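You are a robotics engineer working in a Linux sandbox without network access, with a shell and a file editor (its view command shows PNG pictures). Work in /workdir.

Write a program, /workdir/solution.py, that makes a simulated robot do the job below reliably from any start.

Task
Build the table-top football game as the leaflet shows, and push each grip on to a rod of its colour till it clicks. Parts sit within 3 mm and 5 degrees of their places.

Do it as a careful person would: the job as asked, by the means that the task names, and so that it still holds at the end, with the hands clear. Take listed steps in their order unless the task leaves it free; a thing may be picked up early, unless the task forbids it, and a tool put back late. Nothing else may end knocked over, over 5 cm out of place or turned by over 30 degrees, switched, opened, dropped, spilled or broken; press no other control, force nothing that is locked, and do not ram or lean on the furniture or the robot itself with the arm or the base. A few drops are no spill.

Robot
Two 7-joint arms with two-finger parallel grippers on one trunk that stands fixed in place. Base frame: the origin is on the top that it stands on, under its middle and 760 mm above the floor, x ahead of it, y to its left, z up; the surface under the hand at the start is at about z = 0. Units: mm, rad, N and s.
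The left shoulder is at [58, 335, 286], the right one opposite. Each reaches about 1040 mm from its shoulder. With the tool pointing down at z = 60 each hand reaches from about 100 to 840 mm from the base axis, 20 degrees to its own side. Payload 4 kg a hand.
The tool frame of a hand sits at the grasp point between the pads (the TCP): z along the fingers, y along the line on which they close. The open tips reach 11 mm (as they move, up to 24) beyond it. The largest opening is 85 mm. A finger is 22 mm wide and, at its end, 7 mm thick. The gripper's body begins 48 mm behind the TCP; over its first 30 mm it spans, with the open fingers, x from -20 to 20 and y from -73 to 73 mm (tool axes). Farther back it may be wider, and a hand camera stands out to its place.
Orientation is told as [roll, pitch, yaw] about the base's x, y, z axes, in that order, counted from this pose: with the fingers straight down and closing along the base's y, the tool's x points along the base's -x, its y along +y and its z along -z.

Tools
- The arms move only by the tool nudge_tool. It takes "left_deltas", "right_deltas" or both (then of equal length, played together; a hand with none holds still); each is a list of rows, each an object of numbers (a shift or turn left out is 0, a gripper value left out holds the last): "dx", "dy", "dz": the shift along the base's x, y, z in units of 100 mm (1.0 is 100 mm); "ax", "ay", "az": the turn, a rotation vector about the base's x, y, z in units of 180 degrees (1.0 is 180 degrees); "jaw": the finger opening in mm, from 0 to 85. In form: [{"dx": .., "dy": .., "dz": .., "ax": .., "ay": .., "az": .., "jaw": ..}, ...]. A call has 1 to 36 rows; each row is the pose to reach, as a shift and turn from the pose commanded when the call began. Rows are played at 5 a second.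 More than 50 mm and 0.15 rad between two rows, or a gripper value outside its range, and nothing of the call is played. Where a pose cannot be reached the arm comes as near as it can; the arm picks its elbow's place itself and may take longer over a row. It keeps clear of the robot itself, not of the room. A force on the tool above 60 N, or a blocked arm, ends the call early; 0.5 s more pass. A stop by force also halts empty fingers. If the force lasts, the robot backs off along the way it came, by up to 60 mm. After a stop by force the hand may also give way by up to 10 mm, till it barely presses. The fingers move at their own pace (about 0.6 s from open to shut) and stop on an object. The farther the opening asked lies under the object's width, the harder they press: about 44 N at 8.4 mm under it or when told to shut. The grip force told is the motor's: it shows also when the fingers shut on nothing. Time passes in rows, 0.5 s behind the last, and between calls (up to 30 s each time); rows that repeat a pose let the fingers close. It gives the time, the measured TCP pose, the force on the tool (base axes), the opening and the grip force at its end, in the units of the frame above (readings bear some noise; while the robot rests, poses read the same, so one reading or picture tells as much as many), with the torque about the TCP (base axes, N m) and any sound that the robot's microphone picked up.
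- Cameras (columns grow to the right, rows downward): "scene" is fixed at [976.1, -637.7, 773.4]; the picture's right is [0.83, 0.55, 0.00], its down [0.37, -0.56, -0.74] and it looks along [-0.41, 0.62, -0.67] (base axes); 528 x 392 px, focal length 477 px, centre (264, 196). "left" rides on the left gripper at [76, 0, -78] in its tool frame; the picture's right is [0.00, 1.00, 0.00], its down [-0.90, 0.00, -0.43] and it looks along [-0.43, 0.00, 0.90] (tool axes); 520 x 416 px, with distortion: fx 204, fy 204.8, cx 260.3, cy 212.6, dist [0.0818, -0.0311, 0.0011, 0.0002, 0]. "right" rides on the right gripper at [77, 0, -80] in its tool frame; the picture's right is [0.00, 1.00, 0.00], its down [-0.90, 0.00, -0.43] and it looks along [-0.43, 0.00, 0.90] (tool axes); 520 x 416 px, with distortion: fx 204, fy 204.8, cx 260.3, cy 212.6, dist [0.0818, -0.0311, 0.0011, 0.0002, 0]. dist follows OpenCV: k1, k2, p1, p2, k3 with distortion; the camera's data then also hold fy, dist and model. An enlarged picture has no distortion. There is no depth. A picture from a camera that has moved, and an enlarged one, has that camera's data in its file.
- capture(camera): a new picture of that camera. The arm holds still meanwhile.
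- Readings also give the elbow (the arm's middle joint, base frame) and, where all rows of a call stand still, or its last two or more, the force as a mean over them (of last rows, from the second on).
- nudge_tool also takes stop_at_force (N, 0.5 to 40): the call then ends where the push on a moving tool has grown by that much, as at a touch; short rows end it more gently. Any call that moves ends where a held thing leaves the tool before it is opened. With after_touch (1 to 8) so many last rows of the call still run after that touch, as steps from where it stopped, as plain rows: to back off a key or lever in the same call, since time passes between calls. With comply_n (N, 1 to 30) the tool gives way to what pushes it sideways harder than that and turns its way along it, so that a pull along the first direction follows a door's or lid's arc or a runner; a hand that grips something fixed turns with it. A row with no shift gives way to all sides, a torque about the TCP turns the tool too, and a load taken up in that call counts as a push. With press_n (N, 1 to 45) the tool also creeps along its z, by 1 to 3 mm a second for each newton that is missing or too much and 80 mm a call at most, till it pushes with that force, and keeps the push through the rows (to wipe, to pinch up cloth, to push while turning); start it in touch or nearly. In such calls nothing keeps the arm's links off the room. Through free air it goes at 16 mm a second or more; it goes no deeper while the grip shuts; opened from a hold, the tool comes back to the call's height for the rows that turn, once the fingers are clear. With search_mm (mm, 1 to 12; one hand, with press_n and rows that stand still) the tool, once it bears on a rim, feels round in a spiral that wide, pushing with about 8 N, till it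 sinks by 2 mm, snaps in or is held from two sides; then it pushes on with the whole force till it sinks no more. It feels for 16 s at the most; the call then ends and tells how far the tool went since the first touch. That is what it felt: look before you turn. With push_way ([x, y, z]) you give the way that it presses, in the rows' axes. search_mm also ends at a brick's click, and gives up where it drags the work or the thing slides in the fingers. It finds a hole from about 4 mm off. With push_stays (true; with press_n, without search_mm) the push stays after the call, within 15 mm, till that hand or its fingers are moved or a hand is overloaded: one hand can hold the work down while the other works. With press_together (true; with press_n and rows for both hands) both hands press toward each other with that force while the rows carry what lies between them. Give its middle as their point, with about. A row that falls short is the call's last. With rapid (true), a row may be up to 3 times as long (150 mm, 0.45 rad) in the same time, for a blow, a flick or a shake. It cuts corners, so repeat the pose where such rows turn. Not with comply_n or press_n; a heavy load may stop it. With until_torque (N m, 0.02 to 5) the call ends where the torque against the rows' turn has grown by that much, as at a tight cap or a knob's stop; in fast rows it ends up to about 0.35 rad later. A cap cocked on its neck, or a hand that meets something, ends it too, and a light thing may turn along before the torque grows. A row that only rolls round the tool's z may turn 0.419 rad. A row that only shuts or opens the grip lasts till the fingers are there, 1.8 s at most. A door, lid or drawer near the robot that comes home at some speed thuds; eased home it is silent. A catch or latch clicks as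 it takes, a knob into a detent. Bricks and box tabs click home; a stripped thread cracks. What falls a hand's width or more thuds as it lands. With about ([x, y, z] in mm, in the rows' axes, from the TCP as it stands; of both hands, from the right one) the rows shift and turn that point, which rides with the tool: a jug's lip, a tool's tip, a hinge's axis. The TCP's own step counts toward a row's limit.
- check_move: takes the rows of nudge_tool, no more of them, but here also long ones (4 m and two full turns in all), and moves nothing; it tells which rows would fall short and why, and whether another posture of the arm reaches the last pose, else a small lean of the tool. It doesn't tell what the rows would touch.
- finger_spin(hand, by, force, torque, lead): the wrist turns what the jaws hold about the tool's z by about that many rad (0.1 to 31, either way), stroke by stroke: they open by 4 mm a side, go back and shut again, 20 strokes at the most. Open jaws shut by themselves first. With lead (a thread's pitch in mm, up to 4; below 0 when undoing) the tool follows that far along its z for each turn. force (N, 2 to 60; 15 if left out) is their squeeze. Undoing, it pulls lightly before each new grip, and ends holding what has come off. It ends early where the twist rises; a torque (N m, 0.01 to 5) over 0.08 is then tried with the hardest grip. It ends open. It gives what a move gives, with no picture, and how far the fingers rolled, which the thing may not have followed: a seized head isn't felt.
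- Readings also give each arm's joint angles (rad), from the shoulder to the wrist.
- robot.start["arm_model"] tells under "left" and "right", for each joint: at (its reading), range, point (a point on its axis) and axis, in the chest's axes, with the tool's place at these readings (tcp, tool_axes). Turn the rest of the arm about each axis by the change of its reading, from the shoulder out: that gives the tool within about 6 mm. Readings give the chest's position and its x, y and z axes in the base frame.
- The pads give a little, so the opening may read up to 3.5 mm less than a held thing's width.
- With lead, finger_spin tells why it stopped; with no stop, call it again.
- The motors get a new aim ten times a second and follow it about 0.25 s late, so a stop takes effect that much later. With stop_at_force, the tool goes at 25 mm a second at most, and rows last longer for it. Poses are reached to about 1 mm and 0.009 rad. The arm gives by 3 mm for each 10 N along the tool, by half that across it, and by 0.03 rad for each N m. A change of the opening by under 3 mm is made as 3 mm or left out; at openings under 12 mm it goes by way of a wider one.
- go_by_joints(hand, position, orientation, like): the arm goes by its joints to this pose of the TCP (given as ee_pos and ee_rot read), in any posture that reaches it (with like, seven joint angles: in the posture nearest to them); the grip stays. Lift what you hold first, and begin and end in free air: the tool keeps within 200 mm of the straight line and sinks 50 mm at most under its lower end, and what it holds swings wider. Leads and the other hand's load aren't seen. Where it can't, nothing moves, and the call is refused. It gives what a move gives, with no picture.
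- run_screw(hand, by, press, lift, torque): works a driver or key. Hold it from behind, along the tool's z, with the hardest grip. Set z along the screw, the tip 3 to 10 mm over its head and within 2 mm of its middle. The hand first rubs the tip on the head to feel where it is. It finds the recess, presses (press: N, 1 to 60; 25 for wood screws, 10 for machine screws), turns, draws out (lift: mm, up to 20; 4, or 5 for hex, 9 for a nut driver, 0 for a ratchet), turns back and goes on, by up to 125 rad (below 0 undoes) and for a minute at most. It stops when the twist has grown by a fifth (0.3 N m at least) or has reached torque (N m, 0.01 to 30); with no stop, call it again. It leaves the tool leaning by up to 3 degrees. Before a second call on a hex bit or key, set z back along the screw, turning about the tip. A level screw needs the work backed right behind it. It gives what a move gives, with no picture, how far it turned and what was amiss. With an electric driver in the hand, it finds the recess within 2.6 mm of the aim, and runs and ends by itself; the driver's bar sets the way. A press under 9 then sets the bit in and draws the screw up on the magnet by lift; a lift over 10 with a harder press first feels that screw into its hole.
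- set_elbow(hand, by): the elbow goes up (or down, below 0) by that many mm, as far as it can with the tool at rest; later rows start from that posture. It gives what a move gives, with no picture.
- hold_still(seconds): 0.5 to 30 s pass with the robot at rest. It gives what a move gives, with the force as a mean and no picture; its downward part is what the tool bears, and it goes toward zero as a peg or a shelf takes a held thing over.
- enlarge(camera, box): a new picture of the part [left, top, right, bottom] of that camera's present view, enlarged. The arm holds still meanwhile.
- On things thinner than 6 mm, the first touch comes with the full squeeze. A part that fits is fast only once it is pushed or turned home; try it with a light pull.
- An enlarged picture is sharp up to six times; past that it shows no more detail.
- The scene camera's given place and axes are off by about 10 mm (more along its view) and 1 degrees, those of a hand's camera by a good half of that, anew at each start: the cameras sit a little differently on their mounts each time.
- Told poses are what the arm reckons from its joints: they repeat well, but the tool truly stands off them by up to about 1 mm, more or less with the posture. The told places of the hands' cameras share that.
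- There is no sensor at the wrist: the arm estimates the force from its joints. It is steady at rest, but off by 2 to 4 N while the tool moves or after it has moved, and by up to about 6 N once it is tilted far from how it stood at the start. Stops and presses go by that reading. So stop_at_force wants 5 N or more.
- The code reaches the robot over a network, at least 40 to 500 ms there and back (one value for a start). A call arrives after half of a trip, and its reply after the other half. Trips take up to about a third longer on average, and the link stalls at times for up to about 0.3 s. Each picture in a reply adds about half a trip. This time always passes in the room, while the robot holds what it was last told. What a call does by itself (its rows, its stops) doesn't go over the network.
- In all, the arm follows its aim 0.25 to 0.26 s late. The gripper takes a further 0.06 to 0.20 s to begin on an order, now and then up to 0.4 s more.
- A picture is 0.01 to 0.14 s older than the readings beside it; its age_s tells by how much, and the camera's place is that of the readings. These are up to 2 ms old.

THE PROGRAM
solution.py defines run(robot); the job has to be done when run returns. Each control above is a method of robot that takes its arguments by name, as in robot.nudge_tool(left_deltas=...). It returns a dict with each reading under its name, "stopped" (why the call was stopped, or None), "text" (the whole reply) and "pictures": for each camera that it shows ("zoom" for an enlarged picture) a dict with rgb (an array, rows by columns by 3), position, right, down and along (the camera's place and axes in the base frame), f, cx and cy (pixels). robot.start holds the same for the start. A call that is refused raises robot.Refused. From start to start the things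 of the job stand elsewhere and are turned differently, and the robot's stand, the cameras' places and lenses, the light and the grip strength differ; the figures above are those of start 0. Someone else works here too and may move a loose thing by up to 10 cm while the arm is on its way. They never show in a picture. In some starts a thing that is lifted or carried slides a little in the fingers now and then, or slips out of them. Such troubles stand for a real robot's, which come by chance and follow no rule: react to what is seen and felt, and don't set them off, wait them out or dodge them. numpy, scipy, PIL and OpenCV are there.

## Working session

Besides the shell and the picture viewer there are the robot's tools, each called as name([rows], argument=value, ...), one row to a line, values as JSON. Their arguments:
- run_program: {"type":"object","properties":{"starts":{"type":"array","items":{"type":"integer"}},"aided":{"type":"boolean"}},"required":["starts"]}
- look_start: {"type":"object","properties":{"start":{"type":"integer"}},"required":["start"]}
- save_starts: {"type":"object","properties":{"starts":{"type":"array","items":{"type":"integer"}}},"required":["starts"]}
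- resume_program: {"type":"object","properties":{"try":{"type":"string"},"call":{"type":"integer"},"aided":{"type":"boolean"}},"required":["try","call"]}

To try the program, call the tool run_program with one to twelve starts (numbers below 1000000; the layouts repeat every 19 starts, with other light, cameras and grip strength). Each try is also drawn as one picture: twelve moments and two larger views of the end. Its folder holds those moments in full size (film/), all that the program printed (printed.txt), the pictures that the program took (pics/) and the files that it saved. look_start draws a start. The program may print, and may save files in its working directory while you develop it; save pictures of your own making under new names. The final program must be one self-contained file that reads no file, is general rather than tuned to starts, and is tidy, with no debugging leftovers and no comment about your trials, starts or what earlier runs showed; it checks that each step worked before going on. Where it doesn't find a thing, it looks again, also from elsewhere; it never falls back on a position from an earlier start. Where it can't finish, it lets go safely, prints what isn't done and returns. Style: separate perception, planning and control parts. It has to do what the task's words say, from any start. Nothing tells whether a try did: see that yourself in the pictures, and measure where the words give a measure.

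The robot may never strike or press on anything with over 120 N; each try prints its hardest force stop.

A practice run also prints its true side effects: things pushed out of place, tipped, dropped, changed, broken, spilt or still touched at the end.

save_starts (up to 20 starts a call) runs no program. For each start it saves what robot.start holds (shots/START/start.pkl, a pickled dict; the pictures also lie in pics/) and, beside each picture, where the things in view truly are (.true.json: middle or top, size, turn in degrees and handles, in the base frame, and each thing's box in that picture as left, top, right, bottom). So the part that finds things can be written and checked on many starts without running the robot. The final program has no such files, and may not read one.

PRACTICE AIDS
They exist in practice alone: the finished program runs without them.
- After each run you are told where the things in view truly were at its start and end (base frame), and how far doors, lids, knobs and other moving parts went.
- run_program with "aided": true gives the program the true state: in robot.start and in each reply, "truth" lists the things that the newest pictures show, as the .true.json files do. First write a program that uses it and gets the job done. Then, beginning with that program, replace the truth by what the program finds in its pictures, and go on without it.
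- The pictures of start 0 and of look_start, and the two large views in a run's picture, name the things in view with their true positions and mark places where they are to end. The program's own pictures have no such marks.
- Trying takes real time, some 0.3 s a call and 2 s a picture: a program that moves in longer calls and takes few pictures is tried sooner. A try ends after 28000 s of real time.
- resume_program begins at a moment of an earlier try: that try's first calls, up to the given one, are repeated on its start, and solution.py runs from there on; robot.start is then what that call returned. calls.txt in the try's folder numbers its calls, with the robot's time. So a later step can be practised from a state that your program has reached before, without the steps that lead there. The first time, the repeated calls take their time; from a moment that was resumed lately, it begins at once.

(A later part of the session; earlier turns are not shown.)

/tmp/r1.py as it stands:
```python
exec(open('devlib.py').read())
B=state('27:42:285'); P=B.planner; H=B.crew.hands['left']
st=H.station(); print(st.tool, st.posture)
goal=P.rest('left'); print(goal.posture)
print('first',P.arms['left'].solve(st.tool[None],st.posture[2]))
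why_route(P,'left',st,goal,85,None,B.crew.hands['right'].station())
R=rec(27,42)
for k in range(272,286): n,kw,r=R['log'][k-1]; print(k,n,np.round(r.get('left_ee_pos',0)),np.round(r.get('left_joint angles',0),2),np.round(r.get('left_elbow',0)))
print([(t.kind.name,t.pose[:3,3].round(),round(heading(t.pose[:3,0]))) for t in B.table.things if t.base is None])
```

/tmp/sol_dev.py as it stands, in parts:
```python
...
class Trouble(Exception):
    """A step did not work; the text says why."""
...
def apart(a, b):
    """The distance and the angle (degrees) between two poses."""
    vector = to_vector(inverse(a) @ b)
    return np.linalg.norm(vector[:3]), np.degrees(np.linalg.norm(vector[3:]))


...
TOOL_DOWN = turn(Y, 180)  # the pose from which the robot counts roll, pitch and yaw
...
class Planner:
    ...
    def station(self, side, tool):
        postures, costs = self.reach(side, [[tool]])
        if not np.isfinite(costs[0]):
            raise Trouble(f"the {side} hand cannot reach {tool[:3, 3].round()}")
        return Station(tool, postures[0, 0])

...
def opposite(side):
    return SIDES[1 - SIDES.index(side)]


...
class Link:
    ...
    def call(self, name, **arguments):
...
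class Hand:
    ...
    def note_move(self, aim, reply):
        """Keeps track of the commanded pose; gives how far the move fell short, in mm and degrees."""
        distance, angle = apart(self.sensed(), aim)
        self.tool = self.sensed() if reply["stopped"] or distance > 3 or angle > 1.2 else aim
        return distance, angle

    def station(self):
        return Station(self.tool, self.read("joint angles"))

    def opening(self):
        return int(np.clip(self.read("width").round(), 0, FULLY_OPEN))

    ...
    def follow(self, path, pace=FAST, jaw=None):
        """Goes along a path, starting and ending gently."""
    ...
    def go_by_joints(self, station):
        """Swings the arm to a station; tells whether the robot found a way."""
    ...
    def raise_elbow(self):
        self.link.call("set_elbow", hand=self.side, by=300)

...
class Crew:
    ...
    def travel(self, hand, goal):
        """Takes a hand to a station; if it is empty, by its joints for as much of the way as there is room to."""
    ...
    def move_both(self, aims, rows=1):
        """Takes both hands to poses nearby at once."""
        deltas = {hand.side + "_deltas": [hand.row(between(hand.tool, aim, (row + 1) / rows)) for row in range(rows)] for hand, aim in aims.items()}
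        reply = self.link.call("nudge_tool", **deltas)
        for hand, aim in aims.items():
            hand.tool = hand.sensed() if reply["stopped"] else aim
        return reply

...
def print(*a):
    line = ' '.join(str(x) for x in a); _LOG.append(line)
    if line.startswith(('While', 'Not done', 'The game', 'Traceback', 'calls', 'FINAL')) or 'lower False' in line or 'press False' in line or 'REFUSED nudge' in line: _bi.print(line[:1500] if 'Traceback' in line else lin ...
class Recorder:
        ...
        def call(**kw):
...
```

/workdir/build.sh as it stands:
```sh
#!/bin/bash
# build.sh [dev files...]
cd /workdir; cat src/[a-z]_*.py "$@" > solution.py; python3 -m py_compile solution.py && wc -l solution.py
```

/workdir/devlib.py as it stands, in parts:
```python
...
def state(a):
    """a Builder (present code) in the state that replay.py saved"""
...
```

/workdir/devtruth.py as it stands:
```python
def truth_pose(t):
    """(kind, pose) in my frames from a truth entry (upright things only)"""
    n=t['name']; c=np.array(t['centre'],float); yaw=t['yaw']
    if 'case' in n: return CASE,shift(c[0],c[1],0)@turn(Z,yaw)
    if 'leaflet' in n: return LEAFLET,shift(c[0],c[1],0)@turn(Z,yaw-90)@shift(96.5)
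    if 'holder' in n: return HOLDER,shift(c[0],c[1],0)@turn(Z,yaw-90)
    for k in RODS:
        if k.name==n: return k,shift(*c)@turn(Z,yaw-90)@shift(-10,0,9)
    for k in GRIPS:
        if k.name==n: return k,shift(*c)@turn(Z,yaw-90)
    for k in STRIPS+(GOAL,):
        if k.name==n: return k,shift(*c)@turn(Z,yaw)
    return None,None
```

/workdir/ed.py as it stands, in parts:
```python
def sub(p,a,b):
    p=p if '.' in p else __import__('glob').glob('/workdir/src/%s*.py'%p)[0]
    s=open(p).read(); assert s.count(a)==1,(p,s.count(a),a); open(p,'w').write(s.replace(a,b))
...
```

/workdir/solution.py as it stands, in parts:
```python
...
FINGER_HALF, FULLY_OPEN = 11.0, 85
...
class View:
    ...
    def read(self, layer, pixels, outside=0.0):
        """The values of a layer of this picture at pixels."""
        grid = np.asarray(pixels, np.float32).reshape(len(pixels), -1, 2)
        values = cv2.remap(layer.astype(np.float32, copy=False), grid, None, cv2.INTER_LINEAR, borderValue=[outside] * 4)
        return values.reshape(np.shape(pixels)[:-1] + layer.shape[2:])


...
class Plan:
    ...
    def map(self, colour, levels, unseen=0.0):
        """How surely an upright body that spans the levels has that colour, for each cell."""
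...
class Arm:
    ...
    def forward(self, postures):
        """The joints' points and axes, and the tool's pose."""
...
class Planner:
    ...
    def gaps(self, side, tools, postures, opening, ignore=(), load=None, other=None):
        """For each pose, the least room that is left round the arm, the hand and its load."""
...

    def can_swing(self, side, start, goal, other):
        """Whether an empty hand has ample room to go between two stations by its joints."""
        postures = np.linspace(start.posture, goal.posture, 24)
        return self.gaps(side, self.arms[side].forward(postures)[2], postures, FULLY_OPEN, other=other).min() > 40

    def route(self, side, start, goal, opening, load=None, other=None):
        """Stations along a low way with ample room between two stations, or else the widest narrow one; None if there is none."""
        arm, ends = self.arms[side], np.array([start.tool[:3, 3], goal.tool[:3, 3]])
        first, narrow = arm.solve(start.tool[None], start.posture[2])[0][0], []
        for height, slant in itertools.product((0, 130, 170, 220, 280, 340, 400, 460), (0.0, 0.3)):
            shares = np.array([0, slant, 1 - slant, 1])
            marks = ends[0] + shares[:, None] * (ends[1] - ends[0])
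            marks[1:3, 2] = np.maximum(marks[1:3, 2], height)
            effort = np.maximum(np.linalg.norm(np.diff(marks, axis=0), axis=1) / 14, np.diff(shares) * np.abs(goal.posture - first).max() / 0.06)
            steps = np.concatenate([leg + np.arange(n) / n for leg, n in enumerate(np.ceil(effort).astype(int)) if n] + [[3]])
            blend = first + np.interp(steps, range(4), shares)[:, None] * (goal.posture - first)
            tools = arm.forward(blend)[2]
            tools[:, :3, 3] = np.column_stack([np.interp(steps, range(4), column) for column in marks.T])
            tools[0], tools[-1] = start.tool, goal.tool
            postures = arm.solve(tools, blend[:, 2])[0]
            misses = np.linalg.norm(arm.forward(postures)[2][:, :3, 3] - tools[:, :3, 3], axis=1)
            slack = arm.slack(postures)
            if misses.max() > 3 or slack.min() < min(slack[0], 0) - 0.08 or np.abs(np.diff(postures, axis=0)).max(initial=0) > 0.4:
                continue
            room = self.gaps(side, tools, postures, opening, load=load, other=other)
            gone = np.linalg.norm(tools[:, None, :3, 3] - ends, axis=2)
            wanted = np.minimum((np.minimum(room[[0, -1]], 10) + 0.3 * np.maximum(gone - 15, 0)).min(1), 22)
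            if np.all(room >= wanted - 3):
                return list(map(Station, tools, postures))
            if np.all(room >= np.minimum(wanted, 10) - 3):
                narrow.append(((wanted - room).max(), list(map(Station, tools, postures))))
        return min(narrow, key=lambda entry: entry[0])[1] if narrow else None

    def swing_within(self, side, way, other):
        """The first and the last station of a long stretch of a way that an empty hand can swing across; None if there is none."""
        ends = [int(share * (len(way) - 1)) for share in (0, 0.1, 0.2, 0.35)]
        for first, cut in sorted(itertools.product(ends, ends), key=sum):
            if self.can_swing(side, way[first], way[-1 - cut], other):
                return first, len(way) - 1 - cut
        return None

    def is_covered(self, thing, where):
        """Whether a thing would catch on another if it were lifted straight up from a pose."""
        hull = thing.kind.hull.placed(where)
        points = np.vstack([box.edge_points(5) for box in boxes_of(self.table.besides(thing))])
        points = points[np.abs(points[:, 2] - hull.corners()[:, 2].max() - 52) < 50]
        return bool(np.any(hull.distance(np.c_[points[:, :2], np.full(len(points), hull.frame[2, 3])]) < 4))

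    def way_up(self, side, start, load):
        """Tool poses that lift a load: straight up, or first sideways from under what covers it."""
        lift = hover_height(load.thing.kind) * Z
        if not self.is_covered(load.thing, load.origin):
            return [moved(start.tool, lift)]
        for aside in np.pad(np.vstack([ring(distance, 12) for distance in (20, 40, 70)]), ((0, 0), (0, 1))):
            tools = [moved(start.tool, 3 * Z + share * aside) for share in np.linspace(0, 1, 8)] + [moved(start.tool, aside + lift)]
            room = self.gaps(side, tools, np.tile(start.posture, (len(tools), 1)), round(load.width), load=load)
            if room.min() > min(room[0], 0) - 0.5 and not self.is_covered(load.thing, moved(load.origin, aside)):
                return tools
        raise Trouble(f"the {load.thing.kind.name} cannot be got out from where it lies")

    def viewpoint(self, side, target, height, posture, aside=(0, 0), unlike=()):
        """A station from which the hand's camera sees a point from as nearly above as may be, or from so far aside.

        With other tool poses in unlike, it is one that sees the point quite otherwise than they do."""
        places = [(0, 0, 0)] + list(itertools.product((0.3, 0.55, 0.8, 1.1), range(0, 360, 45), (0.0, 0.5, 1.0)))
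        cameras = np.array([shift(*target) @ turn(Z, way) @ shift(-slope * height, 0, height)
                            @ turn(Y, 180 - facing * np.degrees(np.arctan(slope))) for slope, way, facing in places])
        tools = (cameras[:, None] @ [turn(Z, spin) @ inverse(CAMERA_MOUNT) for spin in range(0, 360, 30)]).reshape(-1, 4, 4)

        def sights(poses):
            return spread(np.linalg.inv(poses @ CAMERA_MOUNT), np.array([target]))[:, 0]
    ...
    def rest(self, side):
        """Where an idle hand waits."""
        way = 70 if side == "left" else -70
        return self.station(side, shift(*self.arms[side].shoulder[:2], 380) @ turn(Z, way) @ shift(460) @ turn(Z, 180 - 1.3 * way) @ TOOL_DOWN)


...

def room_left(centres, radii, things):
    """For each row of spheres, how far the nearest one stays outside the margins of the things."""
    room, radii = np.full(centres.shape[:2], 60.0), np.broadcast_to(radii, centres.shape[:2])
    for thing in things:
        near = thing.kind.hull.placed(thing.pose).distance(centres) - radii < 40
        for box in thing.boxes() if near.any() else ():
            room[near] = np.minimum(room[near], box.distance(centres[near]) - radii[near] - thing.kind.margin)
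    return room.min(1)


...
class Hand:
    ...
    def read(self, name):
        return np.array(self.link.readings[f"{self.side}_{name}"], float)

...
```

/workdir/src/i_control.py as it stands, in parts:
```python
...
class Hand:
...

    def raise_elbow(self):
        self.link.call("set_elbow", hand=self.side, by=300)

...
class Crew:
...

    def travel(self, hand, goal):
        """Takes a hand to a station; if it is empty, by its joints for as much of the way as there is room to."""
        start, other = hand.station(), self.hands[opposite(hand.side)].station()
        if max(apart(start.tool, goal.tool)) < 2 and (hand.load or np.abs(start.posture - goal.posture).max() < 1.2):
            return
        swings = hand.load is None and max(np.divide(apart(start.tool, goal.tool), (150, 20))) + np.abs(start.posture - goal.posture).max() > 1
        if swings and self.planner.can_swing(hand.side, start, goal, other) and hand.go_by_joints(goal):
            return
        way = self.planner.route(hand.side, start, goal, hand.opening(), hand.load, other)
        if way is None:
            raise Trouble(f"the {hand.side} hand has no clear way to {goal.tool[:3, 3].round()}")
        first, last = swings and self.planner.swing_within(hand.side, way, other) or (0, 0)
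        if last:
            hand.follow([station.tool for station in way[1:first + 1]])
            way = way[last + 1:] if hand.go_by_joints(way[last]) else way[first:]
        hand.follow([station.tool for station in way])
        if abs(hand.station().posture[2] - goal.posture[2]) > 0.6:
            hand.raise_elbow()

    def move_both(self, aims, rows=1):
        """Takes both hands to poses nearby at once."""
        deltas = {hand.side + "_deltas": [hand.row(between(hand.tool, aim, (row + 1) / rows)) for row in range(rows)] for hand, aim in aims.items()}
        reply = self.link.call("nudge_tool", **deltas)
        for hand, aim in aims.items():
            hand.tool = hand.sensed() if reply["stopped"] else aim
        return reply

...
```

```bash
cd /workdir && cp -r src bak/src_f && cat ed.py && export OMP_NUM_THREADS=1 && python3 /tmp/r1.py 2>&1 | tail -30; cat src/b_kit.py | sed -n 1,191p
```

```text
def sub(p,a,b):
    p=p if '.' in p else __import__('glob').glob('/workdir/src/%s*.py'%p)[0]
    s=open(p).read(); assert s.count(a)==1,(p,s.count(a),a); open(p,'w').write(s.replace(a,b))
def cut(p,a,z,b):
    p=p if '.' in p else __import__('glob').glob('/workdir/src/%s*.py'%p)[0]
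    s=open(p).read(); i=s.index(a); j=s.index(z,i) if z else len(s); open(p,'w').write(s[:i]+b+s[j:])
[[  0.58  -0.71   0.4  529.98]
 [ -0.58  -0.7   -0.41  20.48]
 [  0.57   0.    -0.82 107.89]
 [  0.     0.     0.     1.  ]] [ 0.28  0.62 -0.28  2.02  0.35 -0.06 -0.02]
[-1.41  0.39 -0.3   1.16  0.11  1.61  1.5 ]
first (array([[ 0.29,  0.62, -0.28,  2.02, -2.81,  0.06,  3.13]]), array([False]))
route False
272 go_by_joints [220. 767. 379.] [-1.38  0.39 -0.26  1.16  0.1   1.61  1.51] [ 85. 486. 676.]
273 go_by_joints [753. -86. 108.] [ 0.38  1.03 -0.27  1.05  0.19  0.48  0.11] [396. 203. 504.]
274 enlarge 0 0 0
275 nudge_tool [ 794. -122.   30.] [ 0.43  1.28 -0.26  0.73  0.19  0.55  0.13] [428. 167. 409.]
276 nudge_tool [ 794. -122.   30.] [ 0.43  1.28 -0.26  0.73  0.19  0.55  0.13] [428. 167. 409.]
277 nudge_tool [ 794. -122.   75.] [ 0.43  1.22 -0.27  0.73  0.19  0.61  0.13] [420. 171. 434.]
278 nudge_tool [568. -17.  76.] [ 0.37  0.75 -0.22  1.87  0.33 -0.06 -0.04] [328. 232. 595.]
279 set_elbow [568. -17.  76.] [ 0.37  0.75 -0.22  1.87  0.33 -0.06 -0.04] [327. 232. 596.]
280 enlarge 0 0 0
281 nudge_tool [567. -17.  39.] [ 0.41  0.82 -0.17  1.88  0.32 -0.15 -0.03] [345. 213. 573.]
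282 nudge_tool [568. -17.  30.] [ 0.41  0.84 -0.16  1.88  0.32 -0.17 -0.02] [349. 209. 566.]
283 nudge_tool [568. -17.  29.] [ 0.41  0.84 -0.17  1.87  0.32 -0.15 -0.02] [350. 210. 566.]
284 nudge_tool [530.  21. 108.] [ 0.28  0.62 -0.28  2.02  0.35 -0.06 -0.02] [294. 267. 630.]
285 nudge_tool [530.  21. 108.] [ 0.28  0.62 -0.28  2.02  0.35 -0.06 -0.02] [294. 267. 630.]
[('case', array([ 496., -390.,   -0.]), 45), ('leaflet', array([ 376., -239.,   -2.]), -46), ('rod holder', array([ 193., -549.,    0.]), 141), ('red end bar', array([ 776., -200.,    6.]), 126), ('blue end bar', array([600., -50.,   6.]), 135), ('red grip', array([ 596., -528.,    8.]), 127), ('red grip', array([500.,  75.,   8.]), 45), ('blue grip', array([ 270., -437.,    8.]), 134), ('blue grip', array([425., 150.,   8.]), -135)]
# ======================================================================================
# The kit: the shapes of its parts, and where the leaflet puts them
# ======================================================================================

Solid = namedtuple("Solid", "colour points")  # a convex piece whose outline can be seen


def points_on(lines):
    """Evenly spaced points on lines that are given by their ends, and the direction at each."""
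    starts, ends = np.array(lines, float).reshape(-1, 2, 3).transpose(1, 0, 2)
    counts = (np.linalg.norm(ends - starts, axis=1) / 2.5).astype(int).clip(1)
    index = np.repeat(np.arange(len(counts)), counts)
    shares = np.array([(step + 0.5) / count for count in counts for step in range(count)])
    return starts[index] + (ends - starts)[index] * shares[:, None], unit(ends - starts)[index]


class Kind:
    """One sort of thing, in its own axes: z is up, x is its long way."""

    def __init__(self, name, colour, boxes, solids=(), lines=(), rest=0.0, margin=1.5):
        self.name, self.colour, self.boxes = name, colour, boxes
        self.rest, self.margin = rest, margin  # the origin's height at rest; the berth that the hands give it
        self.solids = solids or [Solid(colour, box.corners()) for box in boxes]
        self.marks, self.ways = points_on(lines)  # points on its white lines, and the lines' directions there
        self.points = np.vstack([box.corners() for box in boxes])
        self.hull = Box.spanning(*zip(self.points.min(0), self.points.max(0)))
        self.size = 2 * self.hull.half


FLOOR_Z, WALL_Z, PIN_Z, ROD_Z = 12.1, 54.0, 82.0, 49.0
PIN_X, PIN_Y = 143.0, 80.0
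GOAL_AREA_X = 123.2
HOLDER_SLOTS = (-67.5, -22.5, 22.5, 67.5)
ROD_TIP, ROD_TAIL, COLLAR_X = 125.0, -105.0, 59.5
GRIP_HALF, GRIP_RADIUS, GRIP_DEPTH = 20.0, 8.0, 18.5


def case_kind():
    """The case: x runs from the red end to the blue one, the origin is on the table."""
    lines = [((0, -72), (0, -27)), ((0, -20), (0, 20)), ((0, 27), (0, 72))]
    boxes = [Box.spanning((-150, 150), (-85, 85), (0, FLOOR_Z)), Box.spanning((-176, 176), (-36, 36), (0, FLOOR_Z))]
    for end in (-1, 1):
        arc = [(23.3 * end * np.cos(a), 23.3 * np.sin(a)) for a in np.linspace(-1.35, 1.35, 19)]
        lines += list(zip(arc, arc[1:])) + [((107.2 * end, -31), (107.2 * end, 31))]
        boxes.append(Box.spanning((-150, 150), (75 * end, 85 * end), (0, WALL_Z)))
        for side in (-1, 1):
            lines.append(((110 * end, 33.7 * side), (136 * end, 33.7 * side)))
            boxes.append(Box.spanning((140 * end, 150 * end), (28 * side, 75 * side), (0, WALL_Z)))
            boxes.append(Box.spanning((-2.5, 2.5), (-2.5, 2.5), (WALL_Z, PIN_Z)).placed(shift(PIN_X * end, PIN_Y * side)))
    kind = Kind("case", "green", boxes, lines=np.pad(lines, ((0, 0), (0, 0), (0, 1)), constant_values=FLOOR_Z))
    kind.solids = []
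    return kind


def goal_kind():
    """A goal: its mouth faces -x, and the two ribs of each side take the end wall between them."""
    depth, width, height = (-16.9, 16.9), (-27.5, 27.5), (-20.5, 20.5)
    ribs = [Box.spanning(xs, (27 * side, 32 * side), height) for xs in ((-16.9, -13.4), (-2.6, 1.1)) for side in (-1, 1)]
    walls = [Box.spanning(depth, (25 * side, 27.5 * side), height) for side in (-1, 1)]
    walls += [Box.spanning((14.4, 16.9), width, height), Box.spanning(depth, width, (18, 20.5))]
    net = []  # the threads between the meshes of the roof and of the back
    for first, along in (((-8.0, 0, 20.4), 4.03 * X), ((17.2, 0, -14.6), 5.13 * Z)):
        for row, column in itertools.product(range(6), range(10)):
            mesh = first + row * along + 4.41 * (column - 4.5) * Y
            net += [(mesh + along / 2 - Y, mesh + along / 2 + Y)] * (row < 5)
            net += [(mesh + 2.205 * Y - unit(along), mesh + 2.205 * Y + unit(along))] * (column < 9)
    solids = [Solid("white", box.corners()) for box in walls + ribs]
    return Kind("goal", "white", [Box.spanning(depth, width, height)] + ribs, solids, net, rest=20.5)


def strip_kind(name, colour, length):
    """A side rail or an end bar, with a hole near each end."""
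    box = Box.spanning((-length / 2, length / 2), (-8, 8), (-6, 6))
    holes = [Solid("hole", np.c_[ring(3.0) + (end * (length / 2 - 9), 0), np.full(32, 6)]) for end in (-1, 1)]
    return Kind(name, colour, [box], [Solid(colour, box.corners())] + holes, rest=6.0)


def rod_kind(name, colour, men):
    """A rod: the origin is midway between its collars, and the end that takes the grip is at +x."""
    boxes = [Box.spanning((ROD_TAIL, ROD_TIP), (-3, 3), (-3, 3))]
    solids = [Solid("steel", lathed((ROD_TAIL, 1.8), (ROD_TAIL + 1, 2.7), (ROD_TIP - 1, 2.7), (ROD_TIP, 1.8)))]
    for x in (-COLLAR_X, COLLAR_X):
        boxes.append(Box.spanning((x - 2.5, x + 2.5), (-6, 6), (-6, 6)))
        solids.append(Solid("black", lathed((x - 2.5, 6), (x + 2.5, 6))))
    for x in men:
        boxes.append(Box.spanning((x - 7, x + 7), (-6, 6), (-34, 16)))
        solids.append(Solid(colour, rounded((14, 12, 28), 3.8) + (x, 0, 2)))
        solids.append(Solid(colour, rounded((10, 8, 26), 1.5) + (x, 0, -21)))
    kind = Kind(name, colour, boxes, solids, rest=43.0)
    kind.men = men
    return kind


def rounded(size, radius):
    """Points of a box with rounded edges."""
    ball = radius * unit(corners(*[(0, 0.5, 1)] * 3)[1:])
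    return np.vstack([(np.array(size) / 2 - radius + ball) * signs for signs in corners(*[(-1, 1)] * 3)])


def grip_kind(colour):
    """A grip: its hole is at -x, and its other end is bevelled."""
    body = lathed((-GRIP_HALF, 8.4), (GRIP_HALF - 3, 8.4), (GRIP_HALF, 6))
    box = Box.spanning((-GRIP_HALF, GRIP_HALF), *[(-GRIP_RADIUS, GRIP_RADIUS)] * 2)
    return Kind(colour + " grip", colour, [box], [Solid(colour, body)], rest=GRIP_RADIUS)


def leaflet_kind():
    """The leaflet on its stand: its lower edge is the y axis, and it leans back towards -x."""
    board = Box.spanning((-3, 0), (-210, 210), (0, 305)).placed(turn(Y, -30))
    foot = Box.spanning((-193, 0), (-210, 210), (0, 4))
    return Kind("leaflet", "white", [board, foot], [Solid("lit white", board.corners())], margin=12)


CASE, GOAL, LEAFLET = case_kind(), goal_kind(), leaflet_kind()
HOLDER = Kind("rod holder", "brown", [Box.spanning(xs, (-88, 88), (0, top)) for xs, top in
                                      (((-85, 85), 6), ((-85, -75), 45), ((75, 85), 45))], margin=4)
STAND = Kind("robot's stand", "white", [Box.spanning((-65, 65), (-65, 65), (0, 350))], margin=15)
RAIL = strip_kind("side rail", "brown", 304)
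RED_BAR, BLUE_BAR = strip_kind("red end bar", "red", 178), strip_kind("blue end bar", "blue", 178)
RED_DEFENCE, RED_ATTACK = rod_kind("red defence rod", "red", (-28, 28)), rod_kind("red attack rod", "red", (-44, 0, 44))
BLUE_DEFENCE, BLUE_ATTACK = rod_kind("blue defence rod", "blue", (-28, 28)), rod_kind("blue attack rod", "blue", (-44, 0, 44))
RED_GRIP, BLUE_GRIP = grip_kind("red"), grip_kind("blue")
STRIPS = (RAIL, RED_BAR, BLUE_BAR)
RODS = (RED_DEFENCE, RED_ATTACK, BLUE_DEFENCE, BLUE_ATTACK)
GRIPS = (RED_GRIP, BLUE_GRIP)
PARTS = (GOAL,) + RODS + STRIPS + GRIPS
GRIP_OF = {kind: RED_GRIP if kind.colour == "red" else BLUE_GRIP for kind in RODS}
STOCK = {LEAFLET: 1, **dict.fromkeys(RODS, 1), HOLDER: 1, GOAL: 2, RAIL: 2, RED_BAR: 1, BLUE_BAR: 1, RED_GRIP: 2, BLUE_GRIP: 2}


class Thing:
    """A thing in the room, with what is believed of it."""

    def __init__(self, kind, where, base=None):
        self.kind, self.pose = kind, where
        self.base = base  # the thing that it has been fitted to
        self.sure = True  # false from when a hand goes for it till it has been left as was meant
        self.conviction = 0.0  # how much has been seen that says it faces this way and not the opposite one

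    def boxes(self):
        return [box.placed(self.pose) for box in self.kind.boxes]

    def points(self):
        return apply(self.pose, self.kind.points)

    def is_astray(self):
        """Whether it is a loose part that does not lie as such parts are laid out."""
        return self.kind in PARTS and self.base is None and (self.pose[2, 2] < 0.999 or abs(self.pose[2, 3] - self.kind.rest) > 3)


def boxes_of(things):
    return [box for thing in things for box in thing.boxes()]


class Table:
    """What is believed to be on the table."""

    def __init__(self):
        self.things, self.case = [], None
        self.outline = None  # of an area that is known to be table top

    def loose(self, kind):
        return [thing for thing in self.things if thing.kind is kind and thing.base is None]

    def fitted(self, kind):
        return [thing for thing in self.things if thing.kind is kind and thing.base is not None]

    def fitted_at(self, kind, where):
        """The thing of a kind that has been fitted at about that pose; None if there is none."""
        return next((thing for thing in self.fitted(kind) if apart(thing.pose, where)[0] < 30), None)

    def besides(self, *left_out):
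        return [thing for thing in self.things if thing not in left_out]

    def move(self, thing, where):
        """Gives a thing a new pose, along with all that is fitted to it."""
        for other in self.things:
            if other.base is thing:
                self.move(other, where @ inverse(thing.pose) @ other.pose)
        thing.pose = where

    @contextlib.contextmanager
    def supposing(self, things):
        """For a while, the table holds these things instead."""
        present, self.things = self.things, things
        try:
            yield
        finally:
            self.things = present
```

```bash
cd /workdir && cat > /tmp/e1.py <<'EOF'
exec(open('/workdir/ed.py').read())
cut('h_pl', '    def can_swing(', '    def route(', '''    def swing(self, side, start, goal, other):
        """Hops of the joints that take an empty hand straight between two stations; None unless it has ample room."""
        postures = np.linspace(start.posture, goal.posture, 25)
        tools = self.arms[side].forward(postures)[2]
        if self.gaps(side, tools, postures, FULLY_OPEN, other=other).min() < 40:
            return None
        for stride in (24, 12, 8, 6, 4):  # the robot would bend a hop that strays far from its chord
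            chords = np.column_stack([np.interp(range(25), range(0, 25, stride), column) for column in tools[::stride, :3, 3].T])
            if np.linalg.norm(tools[:, :3, 3] - chords, axis=1).max() < 50:
                break
        return list(map(Station, tools[stride:-1:stride], postures[stride:-1:stride])) + [goal]

''')
sub('h_pl', '''            gone = np.linalg.norm(tools[:, None, :3, 3] - ends, axis=2)
            wanted = np.minimum((np.minimum(room[[0, -1]], 10) + 0.3 * np.maximum(gone - 15, 0)).min(1), 22)
''', '''            wanted = room_wanted(tools, ends, room[[0, -1]])
''')
cut('h_pl', '    def swing_within(', '    def is_covered(', '''    def swing_within(self, side, way, other):
        """A way cut in three: its first stations, hops for a long stretch that an empty hand can swing across, and the rest."""
        ends = [int(share * (len(way) - 1)) for share in (0, 0.1, 0.2, 0.35)]
        for first, cut in sorted(itertools.product(ends, ends), key=sum):
            hops = self.swing(side, way[first], way[-1 - cut], other)
            if hops:
                return way[1:first + 1], hops, way[len(way) - cut:]
        return way, [], []

    def detour(self, side, start, goal, opening, load, other):
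        """Short hops of the joints round all that is in the way, where trees of such hops from both ends meet; None if they do not."""
        arm, ends, random = self.arms[side], np.array([start.posture, goal.posture]), np.random.default_rng()
        tools = arm.forward(ends)[2]
        places, room = tools[:, :3, 3], self.gaps(side, tools, ends, opening, load=load, other=other)

        def grow(tree, aim):
            branch = min(tree, key=lambda branch: np.linalg.norm(branch[-1] - aim))
            for posture in np.linspace(branch[-1], aim, int(np.abs(aim - branch[-1]).max() / 0.25) + 2)[1:]:
                postures = np.linspace(branch[-1], posture, 10)
                poses = arm.forward(postures)[2]
                if np.any(self.gaps(side, poses, postures, opening, load=load, other=other) < room_wanted(poses, places, room) - 3):
                    break
                branch = branch + [posture]
                tree.append(branch)
            return branch

        trees, aim = ([[start.posture]], [[goal.posture]]), goal.posture
        for attempt in range(400):
            meeting = grow(trees[attempt % 2], aim)[-1]
            if np.allclose(grow(trees[1 - attempt % 2], meeting)[-1], meeting):
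                outward, homeward = (min(tree, key=lambda branch: np.linalg.norm(branch[-1] - meeting)) for tree in trees)
                postures = np.array(outward[:-1] + homeward[::-1])
                return list(map(Station, arm.forward(postures)[2], postures))[1:-1] + [goal]
            aim = np.clip(random.normal(ends[0] + random.random() * (ends[1] - ends[0]), 0.4), arm.low, arm.high)
        return None

''')
sub('h_pl', '''def room_left(centres''', '''def room_wanted(tools, ends, room_at_ends):
    """The room that a way should leave at each of its poses: ample, but near its ends no more than there is."""
    gone = np.linalg.norm(tools[:, None, :3, 3] - ends, axis=2)
    return np.minimum((np.minimum(room_at_ends, 10) + 0.3 * np.maximum(gone - 15, 0)).min(1), 22)


def room_left(centres''')
EOF
python3 /tmp/e1.py && grep -n "can_swing\|swing_within\|go_by_joints" src/*.py *.py | grep -v solution.py
```

```text
src/h_planner.py:109:    def swing_within(self, side, way, other):
src/i_control.py:101:    def go_by_joints(self, station):
src/i_control.py:106:            reply = self.link.call("go_by_joints", hand=self.side, position=position.tolist(),
src/i_control.py:163:        if swings and self.planner.can_swing(hand.side, start, goal, other) and hand.go_by_joints(goal):
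src/i_control.py:168:        first, last = swings and self.planner.swing_within(hand.side, way, other) or (0, 0)
src/i_control.py:171:            way = way[last + 1:] if hand.go_by_joints(way[last]) else way[first:]
dev_survey.py:10:        if path is None: print('no route'); h.go_by_joints(st)
lib0.py:34:        s.last=s.r.go_by_joints(hand=h,position=[float(x) for x in p],orientation=[float(x) for x in e],**kw)
t_track.py:7:        if n=='go_by_joints':
```

```bash
cd /workdir && cat > /tmp/e2.py <<'EOF'
exec(open('/workdir/ed.py').read())
cut('h_pl', '    def swing_within(', '    def detour(', '''    def swing_within(self, side, start, goal, opening, other):
        """For an empty hand: stations to follow, hops across as much of the way as may be, and stations to end with; else None."""
        hops = self.swing(side, start, goal, other)
        if hops:
            return [], hops, []
        way = self.route(side, start, goal, opening, other=other)
        ends = [int(share * (len(way) - 1)) for share in (0, 0.1, 0.2, 0.35)] if way else []
        for first, cut in sorted(itertools.product(ends, ends), key=sum):
            hops = self.swing(side, way[first], way[-1 - cut], other)
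            if hops:
                return way[1:first + 1], hops, way[len(way) - cut:]
        return None

''')
cut('i_c', '    def travel(', '    def move_both(', '''    def travel(self, hand, goal):
        """Takes a hand to a station; if it is empty, by its joints for as much of the way as there is room to."""
        side, start, other = hand.side, hand.station(), self.hands[opposite(hand.side)].station()
        change = np.abs(start.posture - goal.posture).max()
        if max(apart(start.tool, goal.tool)) < 2 and (hand.load or change < 1.2):
            return
        if hand.load is None and max(np.divide(apart(start.tool, goal.tool), (150, 20))) + change > 1:
            before, hops, after = self.planner.swing_within(side, start, goal, hand.opening(), other) or ([], None, [])
            hand.follow([station.tool for station in before])
            if hand.hop(hops):
                return hand.follow([station.tool for station in after])
        way = self.planner.route(side, hand.station(), goal, hand.opening(), hand.load, other)
        if way:
            hand.follow([station.tool for station in way])
            if abs(hand.station().posture[2] - goal.posture[2]) > 0.6:
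                hand.raise_elbow()
        elif not hand.hop(self.planner.detour(side, hand.station(), goal, hand.opening(), hand.load, other)):
            raise Trouble(f"the {side} hand has no clear way to {goal.tool[:3, 3].round()}")

''')
cut('i_c', '    def go_by_joints(', '    def raise_elbow(', '''    def hop(self, stations):
        """Swings the arm by its joints from station to station; tells whether there were any, and the robot found its way."""
        for tool, posture in stations or ():
            angles = Rotation.from_matrix((tool @ TOOL_DOWN)[:3, :3]).as_euler("xyz")
            position = tool[:3, 3] - np.median(self.offsets, 0)
            try:
                reply = self.link.call("go_by_joints", hand=self.side, position=position.tolist(),
                                       orientation=angles.tolist(), like=posture.tolist())
            except Trouble:
                return False
            self.note_move(tool, reply)
            if reply["stopped"]:
                raise Trouble(f"the {self.side} arm was stopped: {reply['stopped']}")
        return bool(stations)

''')
EOF
python3 /tmp/e2.py && export OMP_NUM_THREADS=1 && cat > /tmp/r2.py <<'EOF'
exec(open('devlib.py').read())
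B=state('27:42:285'); P=B.planner; H=B.crew.hands['left']; o=B.crew.hands['right'].station()
st=H.station(); goal=P.rest('left')
print(P.swing_within('left',st,goal,85,o))
for i in range(3):
    t=time.time(); h=P.detour('left',st,goal,85,None,o); print(time.time()-t, h and len(h))
for s in h: print(s.tool[:3,3].round(),s.posture)
EOF
python3 /tmp/r2.py; grep -h "REFUSED" runs/02*/log.txt | cut -c1-220 | head
```

```text
None
0.06189250946044922 7
0.0628197193145752 7
0.06696796417236328 7
[606. 163. 129.] [ 0.04  0.58 -0.28  1.9   0.31  0.18  0.19]
[633. 317. 157.] [-0.2   0.55 -0.29  1.77  0.28  0.42  0.41]
[611. 466. 192.] [-0.44  0.52 -0.29  1.65  0.25  0.66  0.63]
[546. 594. 233.] [-0.68  0.48 -0.29  1.53  0.21  0.89  0.85]
[451. 691. 278.] [-0.92  0.45 -0.29  1.41  0.18  1.13  1.06]
[338. 749. 328.] [-1.16  0.42 -0.3   1.28  0.15  1.37  1.28]
[220. 767. 380.] [-1.41  0.39 -0.3   1.16  0.11  1.61  1.5 ]
   [341] REFUSED go_by_joints it found no way there; nothing moved
   [271] REFUSED go_by_joints it found no way there; nothing moved
   [248] REFUSED nudge_tool row 1 steps farther than a row can; nothing moved
   [250] REFUSED nudge_tool row 1 steps farther than a row can; nothing moved
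   [128] REFUSED go_by_joints it found no way there; nothing moved
   [315] REFUSED go_by_joints it found no way there; nothing moved
   [17] REFUSED go_by_joints it found no way there; nothing moved
   [57] REFUSED go_by_joints it found no way there; nothing moved
   [385] REFUSED go_by_joints it found no way there; nothing moved
```

```bash
cd /workdir && grep -l "row 1 steps" runs/02*/log.txt; grep -B3 -A3 "row 1 steps" runs/02*/log.txt | cut -c1-200 | head -30; ./build.sh devtruth.py dev_rec.py
```

```text
runs/021_start15/log.txt
runs/021_start15/log.txt-  245 check_case   case             s0.30 v0.76 d[-0.5 -2.6  0.1 -0.  -0.  -0.4] err(47.8 -2.7 -0.5|0.3 tilt 23)
runs/021_start15/log.txt-While fitting the blue end bar: the case is not where it was.
runs/021_start15/log.txt-   [247 nudge_tool] None | the right upper arm leant on something, up to 4 N
runs/021_start15/log.txt:   [248] REFUSED nudge_tool row 1 steps farther than a row can; nothing moved
runs/021_start15/log.txt-   [249 nudge_tool] None | the right upper arm leant on something, up to 6 N
runs/021_start15/log.txt:   [250] REFUSED nudge_tool row 1 steps farther than a row can; nothing moved
runs/021_start15/log.txt-  257 check_load   blue end bar     s0.52 v0.83 d[-0.2 -0.2  2.2  0.1 -0.8  0.4] err(2.0 1.5 -5.9|0.2)
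runs/021_start15/log.txt-  257 check_load   blue end bar     s0.85 v0.73 d[-2.6 -0.   4.5  0.   0.4  0.3] err(-0.3 1.7 -3.5|0.0)
runs/021_start15/log.txt-  lower False [ 0.3   0.21 42.51] [-0.8 -1.1  1.1]
2476 solution.py
```

run_program(starts=[61,50,51,53], aided=true)

```text
start 61: the program ran to its end; ended at 1068 s after 514 calls; force stops 0; side effects: none; picture: runs/029_start61/film.png
truly, at the start (base frame, mm): football game case middle [495.0, -389.0, 41.0], turned 45.0 degrees; red defence rod middle [186.0, -572.0, 34.0], turned 51.0 degrees; blue attack rod middle [228.0, -489.0, 34.0], turned -129.0 degrees; red attack rod middle [158.0, -607.0, 34.0], turned 51.0 degrees; blue defence rod middle [199.0, -524.0, 34.0], turned -129.0 degrees; goal middle [584.0, -3.0, 21.0], turned 45.0 degrees; side rail middle [693.0, -258.0, 6.0], turned 132.0 degrees; red end bar middle [776.0, -200.0, 6.0], turned 126.0 degrees; goal middle [652.0, 30.0, 21.0], turned 52.0 degrees; side rail middle [689.0, -194.0, 6.0], turned 135.0 degrees; blue end bar middle [828.0, -151.0, 6.0], turned 140.0 degrees; red grip middle [597.0, -528.0, 8.0], turned 37.0 degrees; blue grip middle [270.0, -436.0, 8.0], turned -135.0 degrees; red grip middle [535.0, -572.0, 8.0], turned 25.0 degrees; blue grip middle [396.0, -311.0, 8.0], turned -102.0 degrees; rod holder middle [193.0, -548.0, 23.0], turned 51.0 degrees
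truly, at the end (base frame, mm): football game case middle [496.0, -388.0, 41.0], turned 45.0 degrees; red defence rod middle [439.0, -459.0, 40.0], turned 45.0 degrees; blue attack rod middle [467.0, -402.0, 40.0], turned -135.0 degrees; red attack rod middle [525.0, -375.0, 40.0], turned 45.0 degrees; blue defence rod middle [552.0, -318.0, 40.0], turned -135.0 degrees; goal middle [387.0, -497.0, 33.0], turned -135.0 degrees; side rail middle [552.0, -445.0, 60.0], turned 45.0 degrees; red end bar middle [394.0, -489.0, 72.0], turned -45.0 degrees; goal middle [604.0, -280.0, 33.0], turned 45.0 degrees; side rail middle [440.0, -332.0, 60.0], turned 45.0 degrees; blue end bar middle [597.0, -288.0, 72.0], turned 135.0 degrees; red grip middle [521.0, -542.0, 49.0], turned 45.0 degrees; blue grip middle [384.0, -320.0, 49.0], turned -135.0 degrees; red grip middle [607.0, -458.0, 49.0], turned 45.0 degrees; blue grip middle [469.0, -235.0, 49.0], turned -135.0 degrees; rod holder middle [194.0, -547.0, 23.0], turned 51.0 degrees
The game is built.
calls 514 cpu 148

start 50: the program ran to its end; ended at 929 s after 480 calls; force stops 0; side effects: none; picture: runs/029_start50/film.png
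truly, at the start (base frame, mm): football game case middle [495.0, -318.0, 41.0], turned 45.0 degrees; red defence rod middle [258.0, -591.0, 34.0], turned 35.0 degrees; blue attack rod middle [320.0, -522.0, 34.0], turned -145.0 degrees; red attack rod middle [221.0, -616.0, 34.0], turned 35.0 degrees; blue defence rod middle [283.0, -548.0, 34.0], turned -145.0 degrees; goal middle [596.0, 67.0, 21.0], turned 47.0 degrees; side rail middle [644.0, -177.0, 6.0], turned 133.0 degrees; red end bar middle [796.0, -136.0, 6.0], turned 130.0 degrees; goal middle [717.0, 60.0, 21.0], turned 35.0 degrees; side rail middle [628.0, -51.0, 6.0], turned 132.0 degrees; blue end bar middle [842.0, -65.0, 6.0], turned 141.0 degrees; red grip middle [524.0, -470.0, 8.0], turned 32.0 degrees; blue grip middle [278.0, -362.0, 8.0], turned -133.0 degrees; red grip middle [478.0, -511.0, 8.0], turned 52.0 degrees; blue grip middle [330.0, -290.0, 8.0], turned -165.0 degrees; football game leaflet middle [307.0, -91.0, 133.0], turned 47.0 degrees
truly, at the end (base frame, mm): football game case middle [495.0, -318.0, 41.0], turned 45.0 degrees; red defence rod middle [439.0, -388.0, 40.0], turned 45.0 degrees; blue attack rod middle [466.0, -332.0, 40.0], turned -135.0 degrees; red attack rod middle [524.0, -304.0, 40.0], turned 45.0 degrees; blue defence rod middle [552.0, -248.0, 40.0], turned -135.0 degrees; goal middle [387.0, -426.0, 33.0], turned -135.0 degrees; side rail middle [439.0, -261.0, 60.0], turned 45.0 degrees; red end bar middle [395.0, -419.0, 72.0], turned -45.0 degrees; goal middle [604.0, -210.0, 33.0], turned 45.0 degrees; side rail middle [552.0, -375.0, 60.0], turned 45.0 degrees; blue end bar middle [597.0, -217.0, 72.0], turned 135.0 degrees; red grip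 middle [522.0, -471.0, 49.0], turned 45.0 degrees; blue grip middle [384.0, -249.0, 49.0], turned -135.0 degrees; red grip middle [607.0, -386.0, 49.0], turned 45.0 degrees; blue grip middle [469.0, -165.0, 49.0], turned -135.0 degrees; rod holder middle [271.0, -569.0, 23.0], turned 35.0 degrees
  lower False [ 0.48  0.11 27.91] [ 0.7  1.3 -1.2]
  lower False [ 0.26 -0.18 27.76] [ 0.4  1.6 -1.1]
The game is built.
calls 480 cpu 123

start 51: the program ran to its end; ended at 1043 s after 477 calls; force stops 0; side effects: none; picture: runs/029_start51/film.png
truly, at the start (base frame, mm): football game case middle [461.0, -305.0, 41.0], turned -42.0 degrees; red defence rod middle [200.0, -530.0, 34.0], turned 54.0 degrees; blue attack rod middle [238.0, -446.0, 34.0], turned -126.0 degrees; red attack rod middle [174.0, -566.0, 34.0], turned 54.0 degrees; blue defence rod middle [211.0, -482.0, 34.0], turned -126.0 degrees; goal middle [607.0, 34.0, 21.0], turned 66.0 degrees; side rail middle [622.0, -123.0, 6.0], turned 135.0 degrees; red end bar middle [756.0, -113.0, 6.0], turned 132.0 degrees; goal middle [555.0, 103.0, 21.0], turned 42.0 degrees; side rail middle [658.0, -100.0, 6.0], turned 133.0 degrees; blue end bar middle [802.0, -71.0, 6.0], turned 142.0 degrees; red grip middle [381.0, -479.0, 8.0], turned 39.0 degrees; blue grip middle [304.0, -348.0, 8.0], turned -135.0 degrees; red grip middle [445.0, -463.0, 8.0], turned 37.0 degrees; blue grip middle [272.0, -288.0, 8.0], turned -135.0 degrees; football game leaflet middle [245.0, -68.0, 133.0], turned 45.0 degrees
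truly, at the end (base frame, mm): football game case middle [461.0, -305.0, 41.0], turned -42.0 degrees; red defence rod middle [388.0, -252.0, 40.0], turned -42.0 degrees; blue attack rod middle [446.0, -277.0, 40.0], turned 139.0 degrees; red attack rod middle [477.0, -332.0, 40.0], turned -42.0 degrees; blue defence rod middle [535.0, -357.0, 40.0], turned 138.0 degrees; goal middle [347.0, -203.0, 33.0], turned 139.0 degrees; side rail middle [409.0, -365.0, 60.0], turned 139.0 degrees; red end bar middle [355.0, -210.0, 72.0], turned 48.0 degrees; goal middle [576.0, -406.0, 33.0], turned -42.0 degrees; side rail middle [515.0, -245.0, 60.0], turned 138.0 degrees; blue end bar middle [569.0, -399.0, 72.0], turned 49.0 degrees; red grip middle [399.0, -419.0, 49.0], turned -42.0 degrees; blue grip middle [613.0, -269.0, 49.0], turned 138.0 degrees; red grip middle [310.0, -339.0, 49.0], turned -42.0 degrees; blue grip middle [524.0, -190.0, 49.0], turned 139.0 degrees; rod holder middle [206.0, -506.0, 23.0], turned 54.0 degrees
  lower False [-0.47 -1.25 27.64] [-2.1  2.7  0.3]
The game is built.
calls 477 cpu 157

start 53: the program ran to its end; ended at 1102 s after 546 calls; force stops 0; side effects: none; picture: runs/029_start53/film.png
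truly, at the start (base frame, mm): football game case middle [495.0, -389.0, 41.0], turned 45.0 degrees; red defence rod middle [176.0, -573.0, 34.0], turned 31.0 degrees; blue attack rod middle [243.0, -509.0, 34.0], turned -149.0 degrees; red attack rod middle [137.0, -596.0, 34.0], turned 31.0 degrees; blue defence rod middle [204.0, -533.0, 34.0], turned -149.0 degrees; goal middle [669.0, -117.0, 21.0], turned 42.0 degrees; side rail middle [666.0, -212.0, 6.0], turned 127.0 degrees; red end bar middle [796.0, -233.0, 6.0], turned 128.0 degrees; goal middle [738.0, -84.0, 21.0], turned 50.0 degrees; side rail middle [628.0, -457.0, 6.0], turned -145.0 degrees; blue end bar middle [858.0, -166.0, 6.0], turned 134.0 degrees; red grip middle [500.0, -599.0, 8.0], turned 33.0 degrees; blue grip middle [332.0, -363.0, 8.0], turned -133.0 degrees; red grip middle [425.0, -663.0, 8.0], turned 47.0 degrees; blue grip middle [308.0, -403.0, 8.0], turned -141.0 degrees; football game leaflet middle [300.0, -163.0, 133.0], turned 45.0 degrees
truly, at the end (base frame, mm): football game case middle [495.0, -389.0, 41.0], turned 45.0 degrees; red defence rod middle [439.0, -460.0, 40.0], turned 45.0 degrees; blue attack rod middle [467.0, -403.0, 40.0], turned -135.0 degrees; red attack rod middle [523.0, -375.0, 40.0], turned 45.0 degrees; blue defence rod middle [552.0, -318.0, 40.0], turned -135.0 degrees; goal middle [387.0, -497.0, 33.0], turned -135.0 degrees; side rail middle [552.0, -445.0, 60.0], turned 45.0 degrees; red end bar middle [395.0, -490.0, 72.0], turned -45.0 degrees; goal middle [604.0, -281.0, 33.0], turned 45.0 degrees; side rail middle [439.0, -332.0, 60.0], turned 45.0 degrees; blue end bar middle [596.0, -288.0, 72.0], turned 135.0 degrees; red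 grip middle [606.0, -458.0, 49.0], turned 45.0 degrees; blue grip middle [469.0, -235.0, 49.0], turned -135.0 degrees; red grip middle [522.0, -542.0, 49.0], turned 45.0 degrees; blue grip middle [384.0, -321.0, 49.0], turned -135.0 degrees; rod holder middle [190.0, -552.0, 23.0], turned 31.0 degrees
While fitting the goal: the fingers did not get hold of the goal.
The game is built.
calls 546 cpu 162
```

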